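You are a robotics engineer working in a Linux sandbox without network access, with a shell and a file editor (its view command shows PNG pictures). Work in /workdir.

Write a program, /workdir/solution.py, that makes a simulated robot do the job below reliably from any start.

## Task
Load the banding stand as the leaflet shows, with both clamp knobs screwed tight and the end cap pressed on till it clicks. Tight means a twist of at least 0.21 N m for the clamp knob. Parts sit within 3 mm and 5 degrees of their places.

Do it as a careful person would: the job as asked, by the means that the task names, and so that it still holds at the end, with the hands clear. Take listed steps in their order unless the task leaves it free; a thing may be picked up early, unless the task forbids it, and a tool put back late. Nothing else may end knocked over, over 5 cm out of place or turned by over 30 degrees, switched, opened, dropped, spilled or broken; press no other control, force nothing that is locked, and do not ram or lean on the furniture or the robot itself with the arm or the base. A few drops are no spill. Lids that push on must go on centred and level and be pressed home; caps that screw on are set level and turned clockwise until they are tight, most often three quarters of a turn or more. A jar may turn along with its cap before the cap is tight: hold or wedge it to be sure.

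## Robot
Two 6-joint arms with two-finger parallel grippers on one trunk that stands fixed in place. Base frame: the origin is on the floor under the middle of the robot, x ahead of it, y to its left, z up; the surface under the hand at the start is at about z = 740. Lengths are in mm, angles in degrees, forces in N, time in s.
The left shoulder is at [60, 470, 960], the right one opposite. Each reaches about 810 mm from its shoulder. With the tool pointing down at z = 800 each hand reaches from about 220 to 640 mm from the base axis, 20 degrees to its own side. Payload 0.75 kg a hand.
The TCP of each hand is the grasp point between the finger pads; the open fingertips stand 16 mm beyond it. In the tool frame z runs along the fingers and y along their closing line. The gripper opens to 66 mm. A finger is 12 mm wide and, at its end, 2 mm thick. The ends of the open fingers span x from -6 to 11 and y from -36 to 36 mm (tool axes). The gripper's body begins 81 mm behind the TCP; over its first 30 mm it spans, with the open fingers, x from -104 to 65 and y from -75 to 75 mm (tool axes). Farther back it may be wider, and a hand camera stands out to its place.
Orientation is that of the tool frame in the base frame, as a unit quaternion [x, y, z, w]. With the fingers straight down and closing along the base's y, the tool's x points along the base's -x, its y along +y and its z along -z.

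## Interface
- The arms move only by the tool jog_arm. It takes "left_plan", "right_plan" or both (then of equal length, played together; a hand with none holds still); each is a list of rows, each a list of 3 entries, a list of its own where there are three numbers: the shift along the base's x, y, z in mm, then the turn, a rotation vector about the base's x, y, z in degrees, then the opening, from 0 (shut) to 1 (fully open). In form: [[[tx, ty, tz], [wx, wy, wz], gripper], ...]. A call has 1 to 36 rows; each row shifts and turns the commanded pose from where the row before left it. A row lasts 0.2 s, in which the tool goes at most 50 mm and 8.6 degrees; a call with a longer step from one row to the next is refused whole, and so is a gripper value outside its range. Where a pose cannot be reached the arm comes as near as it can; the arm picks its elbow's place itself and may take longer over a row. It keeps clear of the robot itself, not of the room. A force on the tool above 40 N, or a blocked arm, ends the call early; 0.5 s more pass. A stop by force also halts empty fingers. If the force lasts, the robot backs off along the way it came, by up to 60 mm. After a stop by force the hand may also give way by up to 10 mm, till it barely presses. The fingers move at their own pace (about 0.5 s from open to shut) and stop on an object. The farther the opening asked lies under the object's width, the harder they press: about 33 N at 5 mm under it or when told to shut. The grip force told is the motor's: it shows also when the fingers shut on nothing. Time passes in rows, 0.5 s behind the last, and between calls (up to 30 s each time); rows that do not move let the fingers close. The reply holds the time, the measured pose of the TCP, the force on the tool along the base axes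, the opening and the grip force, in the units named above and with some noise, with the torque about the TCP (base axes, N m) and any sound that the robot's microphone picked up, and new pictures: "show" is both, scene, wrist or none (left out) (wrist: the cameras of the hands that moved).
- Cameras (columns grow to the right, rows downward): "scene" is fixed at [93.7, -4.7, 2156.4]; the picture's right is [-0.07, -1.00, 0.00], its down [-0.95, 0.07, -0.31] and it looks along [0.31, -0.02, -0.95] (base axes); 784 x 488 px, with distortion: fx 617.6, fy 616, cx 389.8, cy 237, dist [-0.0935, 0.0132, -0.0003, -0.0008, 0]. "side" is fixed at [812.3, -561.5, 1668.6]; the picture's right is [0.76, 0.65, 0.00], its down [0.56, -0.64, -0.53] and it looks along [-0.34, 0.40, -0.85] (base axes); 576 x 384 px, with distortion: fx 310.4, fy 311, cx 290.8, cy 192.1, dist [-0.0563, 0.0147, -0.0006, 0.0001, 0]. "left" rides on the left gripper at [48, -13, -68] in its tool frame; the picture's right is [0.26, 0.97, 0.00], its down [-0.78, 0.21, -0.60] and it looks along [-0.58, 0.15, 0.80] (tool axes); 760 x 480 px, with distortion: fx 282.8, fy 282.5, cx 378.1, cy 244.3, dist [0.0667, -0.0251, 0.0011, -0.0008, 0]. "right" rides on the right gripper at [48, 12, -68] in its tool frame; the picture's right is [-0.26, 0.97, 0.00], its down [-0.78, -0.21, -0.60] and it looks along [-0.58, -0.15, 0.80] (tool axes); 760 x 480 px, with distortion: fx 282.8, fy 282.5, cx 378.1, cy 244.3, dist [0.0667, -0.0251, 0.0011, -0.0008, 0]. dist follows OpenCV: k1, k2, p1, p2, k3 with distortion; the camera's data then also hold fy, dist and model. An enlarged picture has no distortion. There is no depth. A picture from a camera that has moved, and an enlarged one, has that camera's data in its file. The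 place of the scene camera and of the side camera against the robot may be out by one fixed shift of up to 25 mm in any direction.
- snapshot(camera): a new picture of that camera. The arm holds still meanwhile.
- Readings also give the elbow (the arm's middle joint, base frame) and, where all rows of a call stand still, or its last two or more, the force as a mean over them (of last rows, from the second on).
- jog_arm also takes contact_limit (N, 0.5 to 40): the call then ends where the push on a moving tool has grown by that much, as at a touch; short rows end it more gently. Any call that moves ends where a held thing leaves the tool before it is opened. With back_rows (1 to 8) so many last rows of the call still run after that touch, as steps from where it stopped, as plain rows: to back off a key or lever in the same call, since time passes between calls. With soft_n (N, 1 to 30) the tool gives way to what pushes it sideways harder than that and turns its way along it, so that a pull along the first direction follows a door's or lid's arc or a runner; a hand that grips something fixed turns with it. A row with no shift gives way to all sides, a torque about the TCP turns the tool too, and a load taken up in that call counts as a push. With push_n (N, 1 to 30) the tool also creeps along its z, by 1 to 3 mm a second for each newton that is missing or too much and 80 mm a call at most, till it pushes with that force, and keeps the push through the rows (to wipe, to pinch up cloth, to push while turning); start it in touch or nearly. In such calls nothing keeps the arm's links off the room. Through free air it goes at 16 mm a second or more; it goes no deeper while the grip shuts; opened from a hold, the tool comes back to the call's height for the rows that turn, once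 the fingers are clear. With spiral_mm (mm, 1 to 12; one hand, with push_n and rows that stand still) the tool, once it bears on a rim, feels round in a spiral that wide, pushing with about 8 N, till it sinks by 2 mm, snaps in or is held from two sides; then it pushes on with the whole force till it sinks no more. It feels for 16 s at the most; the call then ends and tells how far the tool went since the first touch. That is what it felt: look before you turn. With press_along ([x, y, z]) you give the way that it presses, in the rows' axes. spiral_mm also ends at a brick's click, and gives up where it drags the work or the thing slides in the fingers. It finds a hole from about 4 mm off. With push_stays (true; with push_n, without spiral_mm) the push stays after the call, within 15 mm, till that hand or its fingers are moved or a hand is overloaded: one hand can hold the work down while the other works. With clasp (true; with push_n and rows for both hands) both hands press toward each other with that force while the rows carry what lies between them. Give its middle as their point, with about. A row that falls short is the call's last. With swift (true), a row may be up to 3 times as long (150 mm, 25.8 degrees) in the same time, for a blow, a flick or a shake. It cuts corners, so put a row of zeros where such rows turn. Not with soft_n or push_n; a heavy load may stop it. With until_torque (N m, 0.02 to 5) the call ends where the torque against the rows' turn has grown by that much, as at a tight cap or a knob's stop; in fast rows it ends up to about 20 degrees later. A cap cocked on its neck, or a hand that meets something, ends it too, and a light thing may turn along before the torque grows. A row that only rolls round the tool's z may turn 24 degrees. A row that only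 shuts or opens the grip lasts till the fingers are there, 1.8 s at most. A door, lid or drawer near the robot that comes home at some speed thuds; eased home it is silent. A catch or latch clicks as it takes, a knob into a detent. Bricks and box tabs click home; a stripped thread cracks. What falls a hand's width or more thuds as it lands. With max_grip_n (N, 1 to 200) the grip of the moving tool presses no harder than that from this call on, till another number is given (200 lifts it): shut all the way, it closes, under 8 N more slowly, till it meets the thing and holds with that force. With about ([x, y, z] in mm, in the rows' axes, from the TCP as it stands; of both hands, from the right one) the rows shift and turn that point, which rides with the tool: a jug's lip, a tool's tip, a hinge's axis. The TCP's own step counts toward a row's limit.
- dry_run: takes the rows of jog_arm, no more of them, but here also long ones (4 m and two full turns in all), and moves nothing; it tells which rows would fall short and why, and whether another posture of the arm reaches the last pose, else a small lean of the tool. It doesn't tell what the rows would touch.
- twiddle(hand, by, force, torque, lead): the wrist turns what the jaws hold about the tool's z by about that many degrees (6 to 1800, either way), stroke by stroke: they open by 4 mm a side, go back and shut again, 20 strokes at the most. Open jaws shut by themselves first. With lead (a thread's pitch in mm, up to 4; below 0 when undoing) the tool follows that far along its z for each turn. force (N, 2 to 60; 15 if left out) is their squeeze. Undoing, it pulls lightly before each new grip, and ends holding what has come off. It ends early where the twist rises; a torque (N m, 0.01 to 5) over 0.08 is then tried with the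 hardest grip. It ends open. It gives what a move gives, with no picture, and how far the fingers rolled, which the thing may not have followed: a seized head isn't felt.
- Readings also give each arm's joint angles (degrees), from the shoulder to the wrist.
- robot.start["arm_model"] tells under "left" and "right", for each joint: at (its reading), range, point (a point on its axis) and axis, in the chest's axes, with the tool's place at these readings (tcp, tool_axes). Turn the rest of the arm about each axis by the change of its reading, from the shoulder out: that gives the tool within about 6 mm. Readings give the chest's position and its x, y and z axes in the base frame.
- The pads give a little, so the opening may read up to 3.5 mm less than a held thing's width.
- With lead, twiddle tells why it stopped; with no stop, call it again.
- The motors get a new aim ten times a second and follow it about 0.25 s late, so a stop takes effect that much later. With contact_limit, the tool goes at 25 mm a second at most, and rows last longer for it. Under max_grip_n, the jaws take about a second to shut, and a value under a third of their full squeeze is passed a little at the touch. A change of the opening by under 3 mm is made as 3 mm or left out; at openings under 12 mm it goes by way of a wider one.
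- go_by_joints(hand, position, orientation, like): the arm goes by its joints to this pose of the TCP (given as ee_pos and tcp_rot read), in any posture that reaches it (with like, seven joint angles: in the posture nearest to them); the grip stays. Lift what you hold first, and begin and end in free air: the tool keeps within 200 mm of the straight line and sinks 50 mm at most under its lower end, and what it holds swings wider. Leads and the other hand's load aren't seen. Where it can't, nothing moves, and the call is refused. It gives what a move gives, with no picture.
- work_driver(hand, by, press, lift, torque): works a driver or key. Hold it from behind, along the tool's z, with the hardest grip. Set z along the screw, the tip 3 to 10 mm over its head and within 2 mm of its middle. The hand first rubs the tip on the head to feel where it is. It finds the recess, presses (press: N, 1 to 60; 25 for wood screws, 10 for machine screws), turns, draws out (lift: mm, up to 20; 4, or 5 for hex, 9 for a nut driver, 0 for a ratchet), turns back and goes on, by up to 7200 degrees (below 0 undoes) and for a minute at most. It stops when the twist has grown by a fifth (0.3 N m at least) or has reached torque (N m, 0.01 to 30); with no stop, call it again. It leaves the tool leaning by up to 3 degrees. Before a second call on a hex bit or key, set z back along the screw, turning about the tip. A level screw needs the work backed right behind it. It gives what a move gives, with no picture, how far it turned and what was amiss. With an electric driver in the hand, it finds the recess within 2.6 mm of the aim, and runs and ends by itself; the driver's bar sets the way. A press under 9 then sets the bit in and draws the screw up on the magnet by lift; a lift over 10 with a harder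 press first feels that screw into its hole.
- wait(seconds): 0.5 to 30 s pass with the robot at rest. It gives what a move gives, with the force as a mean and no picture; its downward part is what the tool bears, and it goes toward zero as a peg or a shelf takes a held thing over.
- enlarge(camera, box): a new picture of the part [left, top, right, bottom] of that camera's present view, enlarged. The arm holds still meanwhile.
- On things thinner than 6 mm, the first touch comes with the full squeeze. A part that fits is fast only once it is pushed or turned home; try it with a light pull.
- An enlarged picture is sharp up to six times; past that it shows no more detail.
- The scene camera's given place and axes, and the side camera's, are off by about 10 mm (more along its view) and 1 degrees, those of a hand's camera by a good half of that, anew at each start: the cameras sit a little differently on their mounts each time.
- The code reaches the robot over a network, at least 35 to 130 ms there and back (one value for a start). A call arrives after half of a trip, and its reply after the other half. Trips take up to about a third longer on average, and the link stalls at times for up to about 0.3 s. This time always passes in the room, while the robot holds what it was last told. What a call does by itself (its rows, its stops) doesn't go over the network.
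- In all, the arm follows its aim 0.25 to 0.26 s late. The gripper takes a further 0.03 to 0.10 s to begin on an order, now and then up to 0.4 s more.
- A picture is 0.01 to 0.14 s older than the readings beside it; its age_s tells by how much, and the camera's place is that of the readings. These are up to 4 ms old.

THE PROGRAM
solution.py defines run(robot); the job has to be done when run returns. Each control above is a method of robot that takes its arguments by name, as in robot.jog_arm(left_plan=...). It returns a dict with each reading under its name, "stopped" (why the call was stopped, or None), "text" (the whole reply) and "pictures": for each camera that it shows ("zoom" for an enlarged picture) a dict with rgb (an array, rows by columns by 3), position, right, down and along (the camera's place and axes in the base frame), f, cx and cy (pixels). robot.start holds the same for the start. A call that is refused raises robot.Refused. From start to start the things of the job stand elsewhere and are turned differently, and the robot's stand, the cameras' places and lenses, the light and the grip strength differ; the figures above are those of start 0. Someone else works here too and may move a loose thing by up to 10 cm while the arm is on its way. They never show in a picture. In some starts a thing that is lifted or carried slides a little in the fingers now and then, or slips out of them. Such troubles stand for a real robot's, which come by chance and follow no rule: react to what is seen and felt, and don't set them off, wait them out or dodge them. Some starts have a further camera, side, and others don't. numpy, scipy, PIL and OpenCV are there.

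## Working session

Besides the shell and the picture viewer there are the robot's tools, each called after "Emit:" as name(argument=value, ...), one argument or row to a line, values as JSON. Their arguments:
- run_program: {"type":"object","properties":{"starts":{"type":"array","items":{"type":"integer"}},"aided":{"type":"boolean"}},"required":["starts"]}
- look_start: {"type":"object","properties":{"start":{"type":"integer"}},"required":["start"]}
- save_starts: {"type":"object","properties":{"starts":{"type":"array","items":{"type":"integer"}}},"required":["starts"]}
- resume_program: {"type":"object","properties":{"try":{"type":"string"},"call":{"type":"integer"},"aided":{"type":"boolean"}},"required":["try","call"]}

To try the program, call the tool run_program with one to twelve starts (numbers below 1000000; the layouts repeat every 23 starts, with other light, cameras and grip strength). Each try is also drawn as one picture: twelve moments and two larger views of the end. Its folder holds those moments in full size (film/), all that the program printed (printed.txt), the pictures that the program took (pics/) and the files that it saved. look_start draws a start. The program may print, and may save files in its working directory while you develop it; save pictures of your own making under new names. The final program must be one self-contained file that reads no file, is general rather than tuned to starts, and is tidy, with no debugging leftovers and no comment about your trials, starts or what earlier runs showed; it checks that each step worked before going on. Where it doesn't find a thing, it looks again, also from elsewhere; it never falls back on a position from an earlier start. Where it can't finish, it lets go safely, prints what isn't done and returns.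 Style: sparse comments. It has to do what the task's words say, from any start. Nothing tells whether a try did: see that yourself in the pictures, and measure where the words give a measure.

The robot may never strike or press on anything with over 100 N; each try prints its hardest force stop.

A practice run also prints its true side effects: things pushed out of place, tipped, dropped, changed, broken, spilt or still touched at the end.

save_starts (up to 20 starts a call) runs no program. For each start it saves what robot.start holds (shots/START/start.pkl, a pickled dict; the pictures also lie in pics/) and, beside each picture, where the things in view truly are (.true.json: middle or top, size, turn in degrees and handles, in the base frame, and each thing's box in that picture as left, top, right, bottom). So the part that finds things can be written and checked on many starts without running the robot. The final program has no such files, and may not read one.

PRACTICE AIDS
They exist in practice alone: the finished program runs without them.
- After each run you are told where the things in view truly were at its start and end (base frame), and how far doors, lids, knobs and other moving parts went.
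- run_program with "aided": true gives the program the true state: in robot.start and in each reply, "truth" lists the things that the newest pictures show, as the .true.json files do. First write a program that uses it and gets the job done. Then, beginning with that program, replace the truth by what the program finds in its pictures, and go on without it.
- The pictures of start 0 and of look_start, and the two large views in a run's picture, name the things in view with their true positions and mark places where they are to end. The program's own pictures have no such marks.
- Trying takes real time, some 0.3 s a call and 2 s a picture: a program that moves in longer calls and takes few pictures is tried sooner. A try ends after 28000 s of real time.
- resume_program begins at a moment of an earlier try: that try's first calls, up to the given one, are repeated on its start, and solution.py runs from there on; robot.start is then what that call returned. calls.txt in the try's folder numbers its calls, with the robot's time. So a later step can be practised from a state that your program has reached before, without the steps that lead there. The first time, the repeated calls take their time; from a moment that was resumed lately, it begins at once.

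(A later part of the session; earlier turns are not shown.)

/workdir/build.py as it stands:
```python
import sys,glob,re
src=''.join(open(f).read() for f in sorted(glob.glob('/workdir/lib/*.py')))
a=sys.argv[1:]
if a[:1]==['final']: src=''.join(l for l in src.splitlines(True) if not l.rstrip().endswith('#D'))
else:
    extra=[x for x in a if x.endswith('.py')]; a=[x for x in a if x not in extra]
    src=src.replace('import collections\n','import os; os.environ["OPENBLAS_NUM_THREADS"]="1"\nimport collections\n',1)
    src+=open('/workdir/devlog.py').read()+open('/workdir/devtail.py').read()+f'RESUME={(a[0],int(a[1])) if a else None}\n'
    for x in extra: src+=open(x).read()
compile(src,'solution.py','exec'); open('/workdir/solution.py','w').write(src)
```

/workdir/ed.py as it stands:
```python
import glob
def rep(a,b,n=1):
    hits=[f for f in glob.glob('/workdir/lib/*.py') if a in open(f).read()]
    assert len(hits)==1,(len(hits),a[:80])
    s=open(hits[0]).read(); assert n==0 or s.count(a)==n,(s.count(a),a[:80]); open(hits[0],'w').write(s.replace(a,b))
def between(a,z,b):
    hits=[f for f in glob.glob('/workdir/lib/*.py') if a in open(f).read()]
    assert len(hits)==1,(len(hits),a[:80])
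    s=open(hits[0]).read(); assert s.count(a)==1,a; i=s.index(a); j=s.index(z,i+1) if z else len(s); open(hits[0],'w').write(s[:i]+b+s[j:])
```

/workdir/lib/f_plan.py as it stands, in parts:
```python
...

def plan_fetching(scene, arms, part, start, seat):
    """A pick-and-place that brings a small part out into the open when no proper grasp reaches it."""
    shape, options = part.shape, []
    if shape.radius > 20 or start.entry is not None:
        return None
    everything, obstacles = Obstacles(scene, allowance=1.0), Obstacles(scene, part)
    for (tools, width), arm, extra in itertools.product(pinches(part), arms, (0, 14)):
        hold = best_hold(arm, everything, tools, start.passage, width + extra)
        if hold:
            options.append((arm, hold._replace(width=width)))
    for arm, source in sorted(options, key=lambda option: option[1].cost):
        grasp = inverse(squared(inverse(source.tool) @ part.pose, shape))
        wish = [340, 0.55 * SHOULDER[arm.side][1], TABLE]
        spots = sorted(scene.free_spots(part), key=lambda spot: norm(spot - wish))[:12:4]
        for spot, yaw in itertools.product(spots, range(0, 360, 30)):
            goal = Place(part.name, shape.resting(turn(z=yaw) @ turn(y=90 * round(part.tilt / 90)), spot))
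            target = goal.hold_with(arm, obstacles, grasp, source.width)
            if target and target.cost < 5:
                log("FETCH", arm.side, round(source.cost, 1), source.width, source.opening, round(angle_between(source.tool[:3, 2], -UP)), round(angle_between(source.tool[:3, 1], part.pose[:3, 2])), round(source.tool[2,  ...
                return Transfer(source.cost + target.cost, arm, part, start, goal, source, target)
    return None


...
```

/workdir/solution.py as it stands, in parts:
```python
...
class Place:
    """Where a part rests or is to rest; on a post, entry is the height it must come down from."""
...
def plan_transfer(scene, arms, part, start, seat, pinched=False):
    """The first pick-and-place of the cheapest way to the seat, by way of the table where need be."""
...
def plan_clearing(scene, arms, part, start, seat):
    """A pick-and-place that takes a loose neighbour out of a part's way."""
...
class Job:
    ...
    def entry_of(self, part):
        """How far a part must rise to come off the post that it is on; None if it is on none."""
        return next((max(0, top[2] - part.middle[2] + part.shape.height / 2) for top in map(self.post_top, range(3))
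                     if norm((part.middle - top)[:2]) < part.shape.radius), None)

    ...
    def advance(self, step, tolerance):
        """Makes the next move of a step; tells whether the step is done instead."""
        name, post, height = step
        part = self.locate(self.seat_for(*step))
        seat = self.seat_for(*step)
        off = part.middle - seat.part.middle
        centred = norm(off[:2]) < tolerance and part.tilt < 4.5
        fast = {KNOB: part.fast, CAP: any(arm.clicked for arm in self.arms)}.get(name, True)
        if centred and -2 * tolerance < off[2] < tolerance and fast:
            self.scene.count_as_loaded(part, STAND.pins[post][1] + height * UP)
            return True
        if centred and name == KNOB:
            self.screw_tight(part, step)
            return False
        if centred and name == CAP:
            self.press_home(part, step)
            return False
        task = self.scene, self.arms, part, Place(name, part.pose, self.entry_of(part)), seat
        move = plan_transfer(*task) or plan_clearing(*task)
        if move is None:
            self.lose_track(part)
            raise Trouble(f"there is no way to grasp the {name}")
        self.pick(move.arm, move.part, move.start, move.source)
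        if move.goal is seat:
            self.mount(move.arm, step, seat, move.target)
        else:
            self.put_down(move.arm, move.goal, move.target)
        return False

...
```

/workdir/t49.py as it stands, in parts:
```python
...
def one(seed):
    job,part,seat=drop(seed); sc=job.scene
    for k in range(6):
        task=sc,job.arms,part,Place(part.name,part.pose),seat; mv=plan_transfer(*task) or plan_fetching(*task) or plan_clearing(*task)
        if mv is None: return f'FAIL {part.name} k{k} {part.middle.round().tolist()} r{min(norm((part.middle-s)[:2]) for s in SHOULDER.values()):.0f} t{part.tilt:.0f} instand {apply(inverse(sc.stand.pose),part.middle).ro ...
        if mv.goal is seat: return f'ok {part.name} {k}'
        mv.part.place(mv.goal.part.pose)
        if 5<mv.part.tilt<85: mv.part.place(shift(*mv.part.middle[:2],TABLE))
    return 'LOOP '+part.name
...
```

View /workdir/v/a.png

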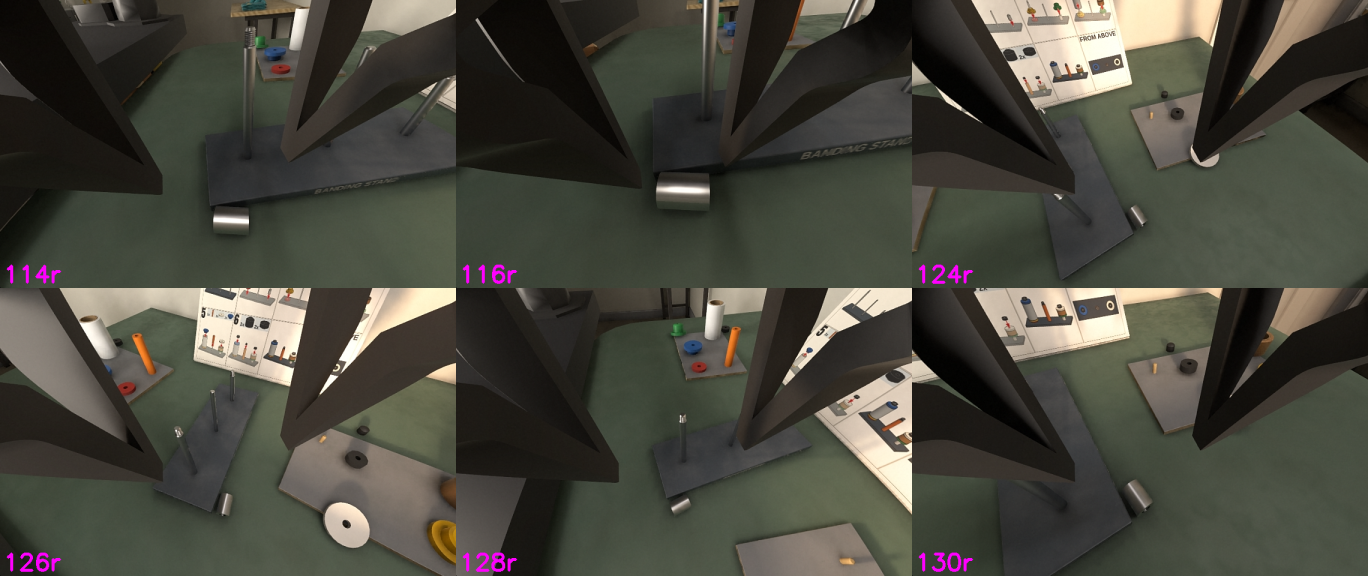

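```bash
cd /workdir && cat > x/e105.py <<'E'
from ed import *
rep('def plan_fetching(scene, arms, part, start, seat):','def plan_fetching(scene, arms, part, start):')
rep('''Place(name, part.pose, self.entry_of(part)), seat
        move = plan_transfer(*task) or plan_fetching(*task) or plan_clearing(*task)''','''Place(name, part.pose, self.entry_of(part))
        move = plan_transfer(*task, seat) or plan_fetching(*task) or plan_clearing(*task, seat)''')
E
PYTHONPATH=. python x/e105.py; sed -i 's/plan_fetching(\*task)/plan_fetching(*task[:4])/' t41.py t49.py; python build.py final && python lint.py; awk 'length>120' solution.py; grep -nE "log\(|checkpoint|#D|truth|open\(" solution.py; cp solution.py old/final_048.py; diff old/final_042.py solution.py
```

```text
unused local genexpr .0
unused local skin spacing
unused local hides points
unused local hides eye
unused local hides grow
unused local skin spacing
unused local hides points
unused local hides eye
unused local hides grow
unused local outline eye
unused local outline spacing
unused local genexpr .0
unused local genexpr .0
unused local genexpr .0
unused local match strict
unused local genexpr .0
unused local genexpr .0
unused local genexpr .0
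unused local genexpr .0
unused local genexpr .0
unused local calibrate_by_colours name
unused local genexpr .0
unused local genexpr spot
unused local genexpr .0
unused local genexpr .0
unused local genexpr .0
unused local genexpr .0
unused local bodies without
unused local likely_spots bearing
unused local genexpr .0
unused local genexpr .0
unused local find region
unused local find count
unused local find_on_post foot
unused local find_on_post free
unused local genexpr .0
unused local genexpr .0
unused local genexpr .0
unused local genexpr .0
unused local genexpr .0
unused local hold_with pose
unused local turning_arc arm
unused local turning_arc obstacles
unused local turning_arc point
unused local turning_arc grasp
unused local genexpr .0
unused local genexpr .0
unused local genexpr .0
unused local tilted tilt
unused local tilted rise
unused local genexpr .0
unused local pinches axis
unused local pinches depth
unused local genexpr .0
unused local genexpr .0
unused local genexpr .0
unused local genexpr .0
unused local wiggle radius
unused local press_home obstacles
unused local press_home pokes
unused local lambda tool
unused local genexpr .0
unused local genexpr .0
unused local genexpr .0
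unused local genexpr .0
678:        shade = cv2.GaussianBlur(np.log(view.tones.mean(2, dtype=np.float32)), (0, 0), 2.5)
1211a1212
> PAD = np.array([3.0, 0.0, 10.0])
1413c1414,1416
<                 options.append(Transfer(source.cost + target.cost + 2, arm, part, a, b, source, target))
---
>                 # a hand that leans far cannot judge a post's distance well
>                 risk = 14 if b.entry is not None and lean in ODD_LEANS else 2
>                 options.append(Transfer(source.cost + target.cost + risk, arm, part, a, b, source, target))
1447a1451,1492
> def squared(pose, shape):
>     """A part's pose in the tool frame once the shutting fingers have turned and centred it."""
>     axis = pose[:3, 2]
>     pose = turn_about(PAD, aligning(axis, axis * ([0, 1, 0] if abs(axis[1]) > 0.8 else [1, 0, 1]))) @ pose
>     return shift(y=-apply(pose, shape.middle)[1]) @ pose
> 
> 
> def pinches(part):
>     """Tool poses round a small part, across it or by its ends and more or less askew, with the widths they shut on."""
>     shape, axis = part.shape, part.pose[:3, 2]
>     inset, depth = min(15, shape.height / 2), 0.6 * min(shape.radius, shape.height / 2)
>     tools = [tool_pose(apply(part.pose, z * UP), azimuth, lean) @ turn(z=roll) @ shift(-PAD[0], 0, depth - 16)
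>              for z in {inset, shape.height / 2, shape.height - inset} for lean in (12, 26, 38, 47, 54)
>              for azimuth in range(0, 360, 15) for roll in (0, 15, -15, 35, -35, 90, -90, 180, 165, -165, 145, -145)]
>     tools = [tool for tool in tools if abs(tool[2, 1]) < 0.37]
>     yield [tool for tool in tools if abs(tool[:3, 1] @ axis) < 0.65], 2 * shape.radius
>     if shape.height < 40:
>         yield [tool for tool in tools if abs(tool[:3, 1] @ axis) > 0.93], shape.height
> 
> 
> def plan_fetching(scene, arms, part, start):
>     """A pick-and-place that brings a small part out into the open when no proper grasp reaches it."""
>     shape, options = part.shape, []
>     if shape.radius > 20 or start.entry is not None:
>         return None
>     everything, obstacles = Obstacles(scene, allowance=1.0), Obstacles(scene, part)
>     for (tools, width), arm, extra in itertools.product(pinches(part), arms, (0, 14)):
>         hold = best_hold(arm, everything, tools, start.passage, width + extra)
>         if hold:
>             options.append((arm, hold._replace(width=width)))
>     for arm, source in sorted(options, key=lambda option: option[1].cost):
>         grasp = inverse(squared(inverse(source.tool) @ part.pose, shape))
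>         wish = [340, 0.55 * SHOULDER[arm.side][1], TABLE]
>         spots = sorted(scene.free_spots(part), key=lambda spot: norm(spot - wish))[:12:4]
>         for spot, yaw in itertools.product(spots, range(0, 360, 30)):
>             goal = Place(part.name, shape.resting(turn(z=yaw) @ turn(y=90 * round(part.tilt / 90)), spot))
>             target = goal.hold_with(arm, obstacles, grasp, source.width)
>             if target and target.cost < 5:
>                 return Transfer(source.cost + target.cost, arm, part, start, goal, source, target)
>     return None
> 
> 
1635c1680
<             trials = [Body(part.shape, turn_about([3, 0, 10], [0, pitch, 0]) @ part.pose, held=True)
---
>             trials = [Body(part.shape, turn_about(PAD, [0, pitch, 0]) @ part.pose, held=True)
1660c1705
<         for attempt in range(6):
---
>         for attempt in range(12):
1663c1708
<             if abs(error[2]) < leeway + 0.2 * attempt and norm(error[:2]) < 2.2 + 0.3 * attempt:
---
>             if abs(error[2]) < leeway + min(0.2 * attempt, 1) and norm(error[:2]) < min(2.2 + 0.3 * attempt, 3.7):
1687,1688c1732
<         part.place(inverse(arm.tool) @ part.pose)
<         part.place(shift(y=-part.middle[1]) @ part.pose)
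---
>         part.place(squared(inverse(arm.tool) @ part.pose, part.shape))
1846c1890
<         """Lifts the held part from a post with a light pull; tells whether it follows."""
---
>         """Lifts the held knob from a post with a light pull; tells whether it follows."""
1856c1900
<         """Gets the held part's bore over a post; returns the tool pose that brings it to its seat."""
---
>         """Gets the held part far enough onto a post to be let go."""
1876,1877c1920,1927
<             if part.name != KNOB and apply(arm.tool, mouth)[2] < top[2] - 2.5 or not self.comes_off(arm):
<                 return shift(z=-seat.entry) @ tool
---
>                 if self.comes_off(arm):
>                     continue
>                 return
>             if apply(arm.tool, mouth)[2] < top[2] - 2.5:
>                 self.slide_down(arm, shift(z=-seat.entry) @ tool)
>             if apply(arm.tool, mouth)[2] < top[2] - min(6, seat.entry / 3):
>                 return
>             arm.move(arm.line(shift(z=20) @ arm.tool, 5))
1894,1896c1944
<         tool = self.thread_on(arm, step[1], seat, hold)
<         if part.name != KNOB:
<             self.slide_down(arm, tool)
---
>         self.thread_on(arm, step[1], seat, hold)
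2004,2005c2052,2053
<         task = self.scene, self.arms, part, Place(name, part.pose, self.entry_of(part)), seat
<         move = plan_transfer(*task) or plan_clearing(*task)
---
>         task = self.scene, self.arms, part, Place(name, part.pose, self.entry_of(part))
>         move = plan_transfer(*task, seat) or plan_fetching(*task) or plan_clearing(*task, seat)
```

Emit:
run_program(
  starts=[6000,6001,6002,6003,6004,6005,6006,6007,6008,6009,6010,6011],
  aided=false,
)

```text
start 6000: the program ran to its end; ended at 1353 s after 793 calls; force stops 0; side effects: none; picture: runs/048_start6000/film.png
truly, at the start (base frame, mm): stand base middle [526.0, -108.0, 813.0], turned -93.0 degrees; brake disc middle [497.0, 133.0, 752.0], turned -86.0 degrees; yellow hub middle [513.0, -346.0, 760.0], turned -171.0 degrees; bundling film reel middle [686.0, 346.0, 768.0], turned 95.0 degrees; blue hub middle [491.0, 223.0, 760.0], turned -86.0 degrees; guide roller middle [587.0, 139.0, 798.0], turned -86.0 degrees; spacer sleeve middle [386.0, -314.0, 750.0], turned -99.0 degrees; green hub middle [482.0, 333.0, 764.0], turned -94.0 degrees; paper band roll middle [536.0, -489.0, 763.0], turned -9.0 degrees; keeper disc middle [393.0, -405.0, 749.0], turned -85.0 degrees; clamp knob middle [581.0, 228.0, 755.0], turned 94.0 degrees; clamp knob middle [599.0, -511.0, 747.0], turned -76.0 degrees; end cap middle [386.0, -547.0, 747.0], turned 139.0 degrees; hub board middle [536.0, 226.0, 753.0], turned -86.0 degrees; hub board middle [497.0, -427.0, 753.0], turned -93.0 degrees
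truly, at the end (base frame, mm): stand base middle [526.0, -108.0, 813.0], turned -93.0 degrees; brake disc middle [531.0, -8.0, 758.0], turned 174.0 degrees; yellow hub middle [532.0, -9.0, 774.0], turned -118.0 degrees; bundling film reel middle [532.0, -9.0, 820.0], turned -66.0 degrees; blue hub middle [532.0, -9.0, 866.0], turned 173.0 degrees; guide roller middle [526.0, -108.0, 804.0], turned -138.0 degrees; spacer sleeve middle [520.0, -208.0, 769.0], turned -118.0 degrees; green hub middle [519.0, -208.0, 800.0], turned -155.0 degrees; paper band roll middle [518.0, -208.0, 807.0], turned 50.0 degrees; keeper disc middle [520.0, -208.0, 826.0], turned -55.0 degrees; clamp knob middle [531.0, -8.0, 885.0], turned -79.0 degrees; clamp knob middle [520.0, -208.0, 837.0], turned -170.0 degrees; end cap middle [526.0, -108.0, 862.0], turned 168.0 degrees; hub board middle [497.0, -427.0, 753.0], turned -93.0 degrees
The stand is loaded, the end cap has clicked and both knobs are tight.

start 6001: the program ran to its end; ended at 1249 s after 744 calls; force stops 0; side effects: none; picture: runs/048_start6001/film.png
truly, at the start (base frame, mm): stand base middle [541.0, -173.0, 813.0], turned 166.0 degrees; brake disc middle [543.0, 111.0, 752.0], turned -91.0 degrees; yellow hub middle [498.0, -543.0, 760.0], turned -175.0 degrees; bundling film reel middle [702.0, 300.0, 795.0], turned 92.0 degrees; blue hub middle [490.0, 333.0, 756.0], turned -59.0 degrees; guide roller middle [633.0, 110.0, 798.0], turned -91.0 degrees; spacer sleeve middle [627.0, -334.0, 763.0], turned 57.0 degrees; green hub middle [605.0, 314.0, 764.0], turned -123.0 degrees; paper band roll middle [671.0, -577.0, 760.0], turned -49.0 degrees; keeper disc middle [568.0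, -457.0, 752.0], turned 178.0 degrees; clamp knob middle [634.0, 200.0, 755.0], turned 89.0 degrees; clamp knob middle [676.0, -409.0, 749.0], turned -31.0 degrees; end cap middle [488.0, -326.0, 755.0], turned -102.0 degrees; hub board middle [578.0, -446.0, 753.0], turned -86.0 degrees
truly, at the end (base frame, mm): stand base middle [541.0, -173.0, 813.0], turned 166.0 degrees; brake disc middle [639.0, -196.0, 758.0], turned 154.0 degrees; yellow hub middle [639.0, -197.0, 774.0], turned 164.0 degrees; bundling film reel middle [638.0, -196.0, 820.0], turned -88.0 degrees; blue hub middle [638.0, -197.0, 866.0], turned -135.0 degrees; guide roller middle [541.0, -172.0, 804.0], turned -172.0 degrees; spacer sleeve middle [444.0, -149.0, 769.0], turned 7.0 degrees; green hub middle [443.0, -149.0, 800.0], turned 173.0 degrees; paper band roll middle [443.0, -149.0, 807.0], turned 1.0 degrees; keeper disc middle [444.0, -149.0, 826.0], turned -142.0 degrees; clamp knob middle [638.0, -197.0, 885.0], turned -160.0 degrees; clamp knob middle [444.0, -149.0, 837.0], turned -30.0 degrees; end cap middle [541.0, -173.0, 862.0], turned -129.0 degrees
The stand is loaded, the end cap has clicked and both knobs are tight.

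start 6002: the program ran to its end; ended at 1765 s after 1042 calls; force stops 0; side effects: none; picture: runs/048_start6002/film.png
truly, at the start (base frame, mm): stand base middle [538.0, -80.0, 813.0], turned -93.0 degrees; brake disc middle [493.0, 161.0, 752.0], turned -94.0 degrees; yellow hub middle [461.0, -541.0, 760.0], turned 168.0 degrees; bundling film reel middle [591.0, 371.0, 798.0], turned 7.0 degrees; blue hub middle [500.0, 251.0, 760.0], turned -94.0 degrees; guide roller middle [583.0, 155.0, 798.0], turned -94.0 degrees; spacer sleeve middle [590.0, -480.0, 763.0], turned 69.0 degrees; green hub middle [446.0, 394.0, 761.0], turned -168.0 degrees; paper band roll middle [569.0, -550.0, 761.0], turned 175.0 degrees; keeper disc middle [490.0, -401.0, 752.0], turned -174.0 degrees; clamp knob middle [590.0, 244.0, 755.0], turned 86.0 degrees; clamp knob middle [415.0, -439.0, 753.0], turned -59.0 degrees; end cap middle [602.0, -337.0, 749.0], turned 105.0 degrees; hub board middle [509.0, -415.0, 753.0], turned -85.0 degrees; hub board middle [545.0, 248.0, 753.0], turned -94.0 degrees
truly, at the end (base frame, mm): stand base middle [538.0, -79.0, 813.0], turned -93.0 degrees; brake disc middle [544.0, 20.0, 758.0], turned -174.0 degrees; yellow hub middle [543.0, 20.0, 774.0], turned -53.0 degrees; bundling film reel middle [542.0, 20.0, 820.0], turned 7.0 degrees; blue hub middle [543.0, 20.0, 866.0], turned -145.0 degrees; guide roller middle [538.0, -80.0, 804.0], turned -144.0 degrees; spacer sleeve middle [533.0, -179.0, 769.0], turned 109.0 degrees; green hub middle [533.0, -179.0, 800.0], turned 132.0 degrees; paper band roll middle [533.0, -180.0, 807.0], turned -85.0 degrees; keeper disc middle [533.0, -179.0, 826.0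], turned -145.0 degrees; clamp knob middle [544.0, 20.0, 885.0], turned -44.0 degrees; clamp knob middle [533.0, -179.0, 837.0], turned 60.0 degrees; end cap middle [538.0, -79.0, 862.0], turned -168.0 degrees; hub board middle [509.0, -415.0, 753.0], turned -84.0 degrees
Trying again: the end cap does not go onto its post.
Trying again: the end cap does not go onto its post.
Trying again: the clamp knob is not where it was.
The stand is loaded, the end cap has clicked and both knobs are tight.

start 6003: the program ran to its end; ended at 1266 s after 751 calls; force stops 0; side effects: none; picture: runs/048_start6003/film.png
truly, at the start (base frame, mm): stand base middle [477.0, -143.0, 813.0], turned 17.0 degrees; brake disc middle [497.0, 144.0, 752.0], turned -84.0 degrees; yellow hub middle [533.0, -522.0, 760.0], turned -82.0 degrees; bundling film reel middle [561.0, 366.0, 798.0], turned -160.0 degrees; blue hub middle [487.0, 233.0, 760.0], turned -84.0 degrees; guide roller middle [586.0, 153.0, 798.0], turned -84.0 degrees; spacer sleeve middle [584.0, -265.0, 750.0], turned -166.0 degrees; green hub middle [458.0, 338.0, 764.0], turned 151.0 degrees; paper band roll middle [623.0, -537.0, 763.0], turned -103.0 degrees; keeper disc middle [519.0, -408.0, 752.0], turned 29.0 degrees; clamp knob middle [576.0, 243.0, 755.0], turned 96.0 degrees; clamp knob middle [635.0, -387.0, 755.0], turned 9.0 degrees; end cap middle [446.0, -357.0, 747.0], turned -162.0 degrees; hub board middle [532.0, 238.0, 753.0], turned -84.0 degrees; hub board middle [565.0, -427.0, 753.0], turned -82.0 degrees
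truly, at the end (base frame, mm): stand base middle [477.0, -144.0, 813.0], turned 17.0 degrees; brake disc middle [382.0, -174.0, 758.0], turned 165.0 degrees; yellow hub middle [382.0, -174.0, 774.0], turned -20.0 degrees; bundling film reel middle [381.0, -174.0, 820.0], turned 130.0 degrees; blue hub middle [382.0, -174.0, 866.0], turned -144.0 degrees; guide roller middle [477.0, -143.0, 804.0], turned -114.0 degrees; spacer sleeve middle [573.0, -113.0, 769.0], turned 102.0 degrees; green hub middle [572.0, -114.0, 800.0], turned 74.0 degrees; paper band roll middle [572.0, -113.0, 807.0], turned -54.0 degrees; keeper disc middle [573.0, -113.0, 826.0], turned 40.0 degrees; clamp knob middle [382.0, -173.0, 885.0], turned -92.0 degrees; clamp knob middle [573.0, -114.0, 837.0], turned -83.0 degrees; end cap middle [477.0, -144.0, 862.0], turned -152.0 degrees; hub board middle [532.0, 238.0, 753.0], turned -84.0 degrees; hub board middle [565.0, -427.0, 753.0], turned -82.0 degrees
Trying again: the green hub slipped out of the fingers.
The stand is loaded, the end cap has clicked and both knobs are tight.

start 6004: the program ran to its end; ended at 1108 s after 648 calls; force stops 0; side effects: none; picture: runs/048_start6004/film.png
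truly, at the start (base frame, mm): stand base middle [516.0, -26.0, 813.0], turned -93.0 degrees; brake disc middle [474.0, 207.0, 752.0], turned -93.0 degrees; yellow hub middle [533.0, -388.0, 760.0], turned 61.0 degrees; bundling film reel middle [640.0, 365.0, 795.0], turned -165.0 degrees; blue hub middle [479.0, 297.0, 760.0], turned -93.0 degrees; guide roller middle [564.0, 202.0, 798.0], turned -93.0 degrees; spacer sleeve middle [447.0, -214.0, 763.0], turned -78.0 degrees; green hub middle [464.0, 404.0, 764.0], turned -33.0 degrees; paper band roll middle [551.0, -253.0, 763.0], turned -150.0 degrees; keeper disc middle [433.0, -484.0, 750.0], turned 28.0 degrees; clamp knob middle [569.0, 292.0, 755.0], turned 87.0 degrees; clamp knob middle [396.0, -262.0, 753.0], turned 123.0 degrees; end cap middle [442.0, -410.0, 755.0], turned 2.0 degrees; hub board middle [488.0, -345.0, 753.0], turned -93.0 degrees; hub board middle [524.0, 294.0, 753.0], turned -93.0 degrees
truly, at the end (base frame, mm): stand base middle [516.0, -26.0, 813.0], turned -93.0 degrees; brake disc middle [522.0, 74.0, 758.0], turned 151.0 degrees; yellow hub middle [522.0, 74.0, 774.0], turned -179.0 degrees; bundling film reel middle [523.0, 74.0, 820.0], turned 154.0 degrees; blue hub middle [522.0, 74.0, 866.0], turned -144.0 degrees; guide roller middle [516.0, -25.0, 804.0], turned -123.0 degrees; spacer sleeve middle [511.0, -125.0, 769.0], turned -30.0 degrees; green hub middle [510.0, -126.0, 800.0], turned -124.0 degrees; paper band roll middle [510.0, -126.0, 807.0], turned -131.0 degrees; keeper disc middle [510.0, -126.0, 826.0], turned 159.0 degrees; clamp knob middle [522.0, 74.0, 885.0], turned -63.0 degrees; clamp knob middle [510.0, -126.0, 837.0], turned -155.0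 degrees; end cap middle [516.0, -26.0, 862.0], turned 107.0 degrees; hub board middle [488.0, -345.0, 753.0], turned -93.0 degrees; hub board middle [524.0, 294.0, 753.0], turned -93.0 degrees
The stand is loaded, the end cap has clicked and both knobs are tight.

start 6005: the program ran to its end; ended at 1227 s after 746 calls; force stops 0; side effects: none; picture: runs/048_start6005/film.png
truly, at the start (base frame, mm): stand base middle [550.0, 31.0, 813.0], turned -85.0 degrees; brake disc middle [509.0, 260.0, 752.0], turned -69.0 degrees; yellow hub middle [537.0, -412.0, 760.0], turned 61.0 degrees; bundling film reel middle [553.0, 466.0, 798.0], turned -15.0 degrees; blue hub middle [477.0, 344.0, 760.0], turned -69.0 degrees; guide roller middle [593.0, 292.0, 798.0], turned -69.0 degrees; spacer sleeve middle [663.0, -147.0, 755.0], turned -33.0 degrees; green hub middle [422.0, 479.0, 761.0], turned -155.0 degrees; paper band roll middle [656.0, -393.0, 763.0], turned -141.0 degrees; keeper disc middle [520.0, -232.0, 752.0], turned 129.0 degrees; clamp knob middle [561.0, 376.0, 755.0], turned 111.0 degrees; clamp knob middle [642.0, -278.0, 755.0], turned 116.0 degrees; end cap middle [475.0, -441.0, 747.0], turned -85.0 degrees; hub board middle [568.0, -289.0, 753.0], turned -85.0 degrees; hub board middle [519.0, 360.0, 753.0], turned -69.0 degrees
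truly, at the end (base frame, mm): stand base middle [548.0, 30.0, 813.0], turned -86.0 degrees; brake disc middle [541.0, 130.0, 758.0], turned -130.0 degrees; yellow hub middle [540.0, 130.0, 774.0], turned -170.0 degrees; bundling film reel middle [540.0, 130.0, 820.0], turned -55.0 degrees; blue hub middle [540.0, 130.0, 866.0], turned -129.0 degrees; guide roller middle [547.0, 30.0, 804.0], turned -99.0 degrees; spacer sleeve middle [555.0, -70.0, 769.0], turned -59.0 degrees; green hub middle [555.0, -70.0, 800.0], turned -140.0 degrees; paper band roll middle [555.0, -69.0, 807.0], turned 108.0 degrees; keeper disc middle [555.0, -70.0, 826.0], turned 40.0 degrees; clamp knob middle [541.0, 130.0, 885.0], turned -20.0 degrees; clamp knob middle [555.0, -70.0, 837.0], turned 37.0 degrees; end cap middle [548.0, 30.0, 862.0], turned 83.0 degrees; hub board middle [519.0, 360.0, 753.0], turned -69.0 degrees
The stand is loaded, the end cap has clicked and both knobs are tight.

start 6006: the program ran to its end; ended at 1328 s after 796 calls; force stops 0; side effects: none; picture: runs/048_start6006/film.png
truly, at the start (base frame, mm): stand base middle [551.0, -43.0, 813.0], turned -89.0 degrees; brake disc middle [525.0, 185.0, 752.0], turned -78.0 degrees; yellow hub middle [495.0, -503.0, 760.0], turned 158.0 degrees; bundling film reel middle [560.0, 404.0, 798.0], turned -158.0 degrees; blue hub middle [506.0, 273.0, 760.0], turned -78.0 degrees; guide roller middle [613.0, 204.0, 798.0], turned -78.0 degrees; spacer sleeve middle [619.0, -353.0, 763.0], turned 96.0 degrees; green hub middle [433.0, 402.0, 762.0], turned 10.0 degrees; paper band roll middle [661.0, -498.0, 760.0], turned -170.0 degrees; keeper disc middle [482.0, -381.0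, 752.0], turned -60.0 degrees; clamp knob middle [443.0, 322.0, 753.0], turned -174.0 degrees; clamp knob middle [512.0, -236.0, 752.0], turned 23.0 degrees; end cap middle [577.0, -331.0, 755.0], turned 79.0 degrees; hub board middle [565.0, -373.0, 753.0], turned -89.0 degrees; hub board middle [550.0, 283.0, 753.0], turned -78.0 degrees
truly, at the end (base frame, mm): stand base middle [550.0, -43.0, 813.0], turned -88.0 degrees; brake disc middle [548.0, 57.0, 758.0], turned 167.0 degrees; yellow hub middle [547.0, 58.0, 774.0], turned -53.0 degrees; bundling film reel middle [547.0, 58.0, 820.0], turned 142.0 degrees; blue hub middle [547.0, 58.0, 866.0], turned -132.0 degrees; guide roller middle [550.0, -42.0, 804.0], turned -148.0 degrees; spacer sleeve middle [554.0, -142.0, 769.0], turned 118.0 degrees; green hub middle [553.0, -143.0, 800.0], turned -11.0 degrees; paper band roll middle [554.0, -143.0, 807.0], turned -121.0 degrees; keeper disc middle [553.0, -142.0, 826.0], turned -80.0 degrees; clamp knob middle [548.0, 57.0, 885.0], turned -160.0 degrees; clamp knob middle [553.0, -143.0, 837.0], turned -113.0 degrees; end cap middle [550.0, -43.0, 862.0], turned 124.0 degrees; hub board middle [565.0, -373.0, 753.0], turned -89.0 degrees; hub board middle [550.0, 283.0, 753.0], turned -78.0 degrees
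Trying again: the green hub slipped out of the fingers.
The stand is loaded, the end cap has clicked and both knobs are tight.

start 6007: the program ran to its end; ended at 1167 s after 692 calls; force stops 0; side effects: none; picture: runs/048_start6007/film.png
truly, at the start (base frame, mm): stand base middle [526.0, -133.0, 813.0], turned -95.0 degrees; brake disc middle [500.0, 107.0, 752.0], turned -94.0 degrees; yellow hub middle [411.0, -545.0, 760.0], turned -18.0 degrees; bundling film reel middle [659.0, 316.0, 795.0], turned 11.0 degrees; blue hub middle [506.0, 197.0, 760.0], turned -94.0 degrees; guide roller middle [590.0, 101.0, 798.0], turned -94.0 degrees; spacer sleeve middle [487.0, -573.0, 763.0], turned 10.0 degrees; green hub middle [520.0, 339.0, 762.0], turned -32.0 degrees; paper band roll middle [558.0, -533.0, 763.0], turned -162.0 degrees; keeper disc middle [414.0, -408.0, 752.0], turned 98.0 degrees; clamp knob middle [596.0, 191.0, 755.0], turned 86.0 degrees; clamp knob middle [416.0, -326.0, 755.0], turned -69.0 degrees; end cap middle [565.0, -403.0, 755.0], turned 87.0 degrees; hub board middle [551.0, 194.0, 753.0], turned -94.0 degrees; hub board middle [489.0, -451.0, 753.0], turned -95.0 degrees
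truly, at the end (base frame, mm): stand base middle [526.0, -133.0, 813.0], turned -95.0 degrees; brake disc middle [535.0, -34.0, 758.0], turned -165.0 degrees; yellow hub middle [535.0, -33.0, 774.0], turned -95.0 degrees; bundling film reel middle [535.0, -33.0, 820.0], turned -59.0 degrees; blue hub middle [535.0, -33.0, 866.0], turned -24.0 degrees; guide roller middle [527.0, -133.0, 804.0], turned -145.0 degrees; spacer sleeve middle [517.0, -233.0, 769.0], turned 63.0 degrees; green hub middle [518.0, -233.0, 800.0], turned 168.0 degrees; paper band roll middle [519.0, -233.0, 807.0], turned -136.0 degrees; keeper disc middle [518.0, -233.0, 826.0], turned 57.0 degrees; clamp knob middle [535.0, -33.0, 885.0], turned -86.0 degrees; clamp knob middle [517.0, -233.0, 837.0], turned 163.0 degrees; end cap middle [526.0, -133.0, 862.0], turned 125.0 degrees; hub board middle [489.0, -451.0, 753.0], turned -95.0 degrees
The stand is loaded, the end cap has clicked and both knobs are tight.

start 6008: the program ran to its end; ended at 1194 s after 696 calls; force stops 0; side effects: none; picture: runs/048_start6008/film.png
truly, at the start (base frame, mm): stand base middle [554.0, -129.0, 813.0], turned -87.0 degrees; brake disc middle [503.0, 100.0, 752.0], turned -88.0 degrees; yellow hub middle [456.0, -583.0, 752.0], turned -117.0 degrees; bundling film reel middle [595.0, 348.0, 794.0], turned 69.0 degrees; blue hub middle [500.0, 190.0, 760.0], turned -88.0 degrees; guide roller middle [593.0, 104.0, 798.0], turned -88.0 degrees; spacer sleeve middle [536.0, -380.0, 763.0], turned 52.0 degrees; green hub middle [497.0, 280.0, 764.0], turned -88.0 degrees; paper band roll middle [589.0, -594.0, 760.0], turned -161.0 degrees; keeper disc middle [469.0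, -478.0, 749.0], turned -69.0 degrees; clamp knob middle [419.0, 334.0, 747.0], turned 175.0 degrees; clamp knob middle [626.0, -399.0, 755.0], turned -105.0 degrees; end cap middle [665.0, -507.0, 755.0], turned 75.0 degrees; hub board middle [545.0, 192.0, 753.0], turned -88.0 degrees; hub board middle [572.0, -448.0, 753.0], turned -85.0 degrees
truly, at the end (base frame, mm): stand base middle [553.0, -129.0, 813.0], turned -88.0 degrees; brake disc middle [549.0, -29.0, 758.0], turned -124.0 degrees; yellow hub middle [549.0, -29.0, 774.0], turned -151.0 degrees; bundling film reel middle [548.0, -29.0, 820.0], turned -51.0 degrees; blue hub middle [549.0, -29.0, 866.0], turned 173.0 degrees; guide roller middle [552.0, -129.0, 804.0], turned -144.0 degrees; spacer sleeve middle [557.0, -229.0, 769.0], turned 53.0 degrees; green hub middle [558.0, -229.0, 800.0], turned -148.0 degrees; paper band roll middle [558.0, -229.0, 807.0], turned -71.0 degrees; keeper disc middle [558.0, -228.0, 826.0], turned -50.0 degrees; clamp knob middle [549.0, -29.0, 885.0], turned -26.0 degrees; clamp knob middle [557.0, -229.0, 837.0], turned 152.0 degrees; end cap middle [553.0, -129.0, 862.0], turned -173.0 degrees; hub board middle [572.0, -448.0, 753.0], turned -85.0 degrees
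The stand is loaded, the end cap has clicked and both knobs are tight.

start 6009: the program ran to its end; ended at 1268 s after 749 calls; force stops 0; side effects: none; picture: runs/048_start6009/film.png
truly, at the start (base frame, mm): stand base middle [521.0, -178.0, 813.0], turned -168.0 degrees; brake disc middle [504.0, 124.0, 752.0], turned -94.0 degrees; yellow hub middle [521.0, -577.0, 760.0], turned 65.0 degrees; bundling film reel middle [628.0, 296.0, 798.0], turned 95.0 degrees; blue hub middle [510.0, 213.0, 760.0], turned -94.0 degrees; guide roller middle [594.0, 118.0, 798.0], turned -94.0 degrees; spacer sleeve middle [507.0, -351.0, 763.0], turned 108.0 degrees; green hub middle [483.0, 296.0, 764.0], turned 89.0 degrees; paper band roll middle [493.0, -458.0, 761.0], turned -44.0 degrees; keeper disc middle [624.0, -404.0, 752.0], turned -112.0 degrees; clamp knob middle [600.0, 207.0, 755.0], turned 86.0 degrees; clamp knob middle [628.0, -309.0, 752.0], turned -6.0 degrees; end cap middle [582.0, -325.0, 755.0], turned -111.0 degrees; hub board middle [591.0, -450.0, 753.0], turned -87.0 degrees; hub board middle [555.0, 210.0, 753.0], turned -94.0 degrees
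truly, at the end (base frame, mm): stand base middle [520.0, -178.0, 813.0], turned -168.0 degrees; brake disc middle [618.0, -156.0, 758.0], turned -176.0 degrees; yellow hub middle [618.0, -156.0, 774.0], turned 59.0 degrees; bundling film reel middle [619.0, -156.0, 820.0], turned 46.0 degrees; blue hub middle [619.0, -156.0, 866.0], turned -173.0 degrees; guide roller middle [521.0, -177.0, 804.0], turned -154.0 degrees; spacer sleeve middle [423.0, -198.0, 769.0], turned 159.0 degrees; green hub middle [423.0, -198.0, 800.0], turned 9.0 degrees; paper band roll middle [423.0, -199.0, 807.0], turned -13.0 degrees; keeper disc middle [423.0, -198.0, 826.0], turned -102.0 degrees; clamp knob middle [618.0, -156.0, 885.0], turned -111.0 degrees; clamp knob middle [423.0, -199.0, 837.0], turned 177.0 degrees; end cap middle [520.0, -178.0, 862.0], turned -112.0 degrees
The stand is loaded, the end cap has clicked and both knobs are tight.

start 6010: the program ran to its end; ended at 1204 s after 786 calls; force stops 0; side effects: none; picture: runs/048_start6010/film.png
truly, at the start (base frame, mm): stand base middle [532.0, -124.0, 813.0], turned -83.0 degrees; brake disc middle [466.0, 129.0, 752.0], turned -74.0 degrees; yellow hub middle [491.0, -587.0, 759.0], turned 62.0 degrees; bundling film reel middle [502.0, 327.0, 798.0], turned -74.0 degrees; blue hub middle [441.0, 215.0, 760.0], turned -74.0 degrees; guide roller middle [552.0, 154.0, 798.0], turned -74.0 degrees; spacer sleeve middle [461.0, -347.0, 763.0], turned -114.0 degrees; green hub middle [404.0, 320.0, 764.0], turned -139.0 degrees; paper band roll middle [633.0, -544.0, 763.0], turned -80.0 degrees; keeper disc middle [476.0, -417.0, 752.0], turned -161.0 degrees; clamp knob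 middle [527.0, 241.0, 755.0], turned 106.0 degrees; clamp knob middle [536.0, -336.0, 755.0], turned -130.0 degrees; end cap middle [628.0, -329.0, 755.0], turned 48.0 degrees; hub board middle [484.0, 228.0, 753.0], turned -74.0 degrees; hub board middle [559.0, -443.0, 753.0], turned -83.0 degrees
truly, at the end (base frame, mm): stand base middle [532.0, -124.0, 813.0], turned -83.0 degrees; brake disc middle [520.0, -24.0, 758.0], turned -165.0 degrees; yellow hub middle [521.0, -24.0, 774.0], turned 158.0 degrees; bundling film reel middle [522.0, -23.0, 820.0], turned -22.0 degrees; blue hub middle [441.0, 215.0, 760.0], turned -74.0 degrees; guide roller middle [552.0, 154.0, 798.0], turned -74.0 degrees; spacer sleeve middle [544.0, -223.0, 769.0], turned 166.0 degrees; green hub middle [544.0, -223.0, 800.0], turned 132.0 degrees; paper band roll middle [544.0, -224.0, 807.0], turned -60.0 degrees; keeper disc middle [476.0, -417.0, 752.0], turned -161.0 degrees; clamp knob middle [527.0, 241.0, 755.0], turned 106.0 degrees; clamp knob middle [536.0, -336.0, 755.0], turned -130.0 degrees; end cap middle [628.0, -329.0, 755.0], turned 48.0 degrees; hub board middle [484.0, 228.0, 753.0], turned -74.0 degrees; hub board middle [559.0, -443.0, 753.0], turned -83.0 degrees
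Trying again: the green hub slipped out of the fingers.
Cannot finish: the film reel does not stay in its place. Not done: film reel, guide roller, keeper disc, blue hub, end cap, clamp knob, clamp knob.

start 6011: the program ran to its end; ended at 1249 s after 783 calls; force stops 0; side effects: none; picture: runs/048_start6011/film.png
truly, at the start (base frame, mm): stand base middle [482.0, -95.0, 813.0], turned 9.0 degrees; brake disc middle [485.0, 180.0, 752.0], turned -91.0 degrees; yellow hub middle [477.0, -491.0, 760.0], turned -177.0 degrees; bundling film reel middle [577.0, 359.0, 798.0], turned -91.0 degrees; blue hub middle [486.0, 270.0, 760.0], turned -91.0 degrees; guide roller middle [575.0, 179.0, 798.0], turned -91.0 degrees; spacer sleeve middle [634.0, -409.0, 750.0], turned 89.0 degrees; green hub middle [462.0, 409.0, 762.0], turned -146.0 degrees; paper band roll middle [562.0, -514.0, 763.0], turned -22.0 degrees; keeper disc middle [429.0, -355.0, 752.0], turned -36.0 degrees; clamp knob middle [640.0, 399.0, 747.0], turned 101.0 degrees; clamp knob middle [548.0, -356.0, 755.0], turned -22.0 degrees; end cap middle [639.0, -367.0, 747.0], turned -56.0 degrees; hub board middle [520.0, -385.0, 753.0], turned -91.0 degrees
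truly, at the end (base frame, mm): stand base middle [482.0, -95.0, 813.0], turned 9.0 degrees; brake disc middle [383.0, -111.0, 758.0], turned 144.0 degrees; yellow hub middle [383.0, -111.0, 774.0], turned -156.0 degrees; bundling film reel middle [384.0, -111.0, 820.0], turned -170.0 degrees; blue hub middle [383.0, -111.0, 866.0], turned -168.0 degrees; guide roller middle [481.0, -95.0, 804.0], turned -42.0 degrees; spacer sleeve middle [581.0, -80.0, 769.0], turned 142.0 degrees; green hub middle [581.0, -80.0, 800.0], turned 13.0 degrees; paper band roll middle [581.0, -79.0, 807.0], turned 25.0 degrees; keeper disc middle [581.0, -80.0, 826.0], turned 174.0 degrees; clamp knob middle [383.0, -111.0, 885.0], turned -108.0 degrees; clamp knob middle [581.0, -80.0, 837.0], turned -92.0 degrees; end cap middle [482.0, -95.0, 862.0], turned -7.0 degrees; hub board middle [520.0, -385.0, 753.0], turned -91.0 degrees; hub board middle [531.0, 270.0, 753.0], turned -91.0 degrees
Trying again: the blue hub slipped out of the fingers.
The stand is loaded, the end cap has clicked and both knobs are tight.
```

```bash
cd /workdir && ls && wc -l lib/*.py solution.py && cmp solution.py old/final_048.py && ls runs | tail -15 && cat runs/048_start6010/printed.txt | head -50
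```

```text
build.py
cal.pkl
cases.py
dev.py
devlog.py
devtail.py
ed.py
fake.py
fin.py
fp.py
lib
lint.py
m.py
mont.py
old
par.sh
pics
plot.py
q.py
rd.py
runs
shots
sl.sh
sm.sh
snd.py
solution.py
src
start0
sv
syn.py
t1.py
t10.py
t11.py
t12.py
t13.py
t14.py
t15.py
t16.py
t17.py
t18.py
t19.py
t2.py
t20.py
t21.py
t22.py
t23.py
t24.py
t25.py
t26.py
t27.py
t28.py
t29.py
t3.py
t30.py
t31.py
t32.py
t33.py
t34.py
t35.py
t36.py
t37.py
t38.py
t39.py
t4.py
t40.py
t41.py
t42.py
t43.py
t44.py
t45.py
t46.py
t47.py
t48.py
t49.py
t5.py
t50.py
t6.py
t7.py
t8.py
t9.py
tt.py
v
x
   145 lib/a_geom.py
   196 lib/b_shapes.py
   399 lib/c_vision.py
   171 lib/d_arm.py
   284 lib/e_scene.py
   320 lib/f_plan.py
   618 lib/g_job.py
  2103 solution.py
  4236 total
046_start5014
046_start5022
047_start2400
048_start6000
048_start6001
048_start6002
048_start6003
048_start6004
048_start6005
048_start6006
048_start6007
048_start6008
048_start6009
048_start6010
048_start6011
Trying again: the green hub slipped out of the fingers.
Cannot finish: the film reel does not stay in its place. Not done: film reel, guide roller, keeper disc, blue hub, end cap, clamp knob, clamp knob.
```

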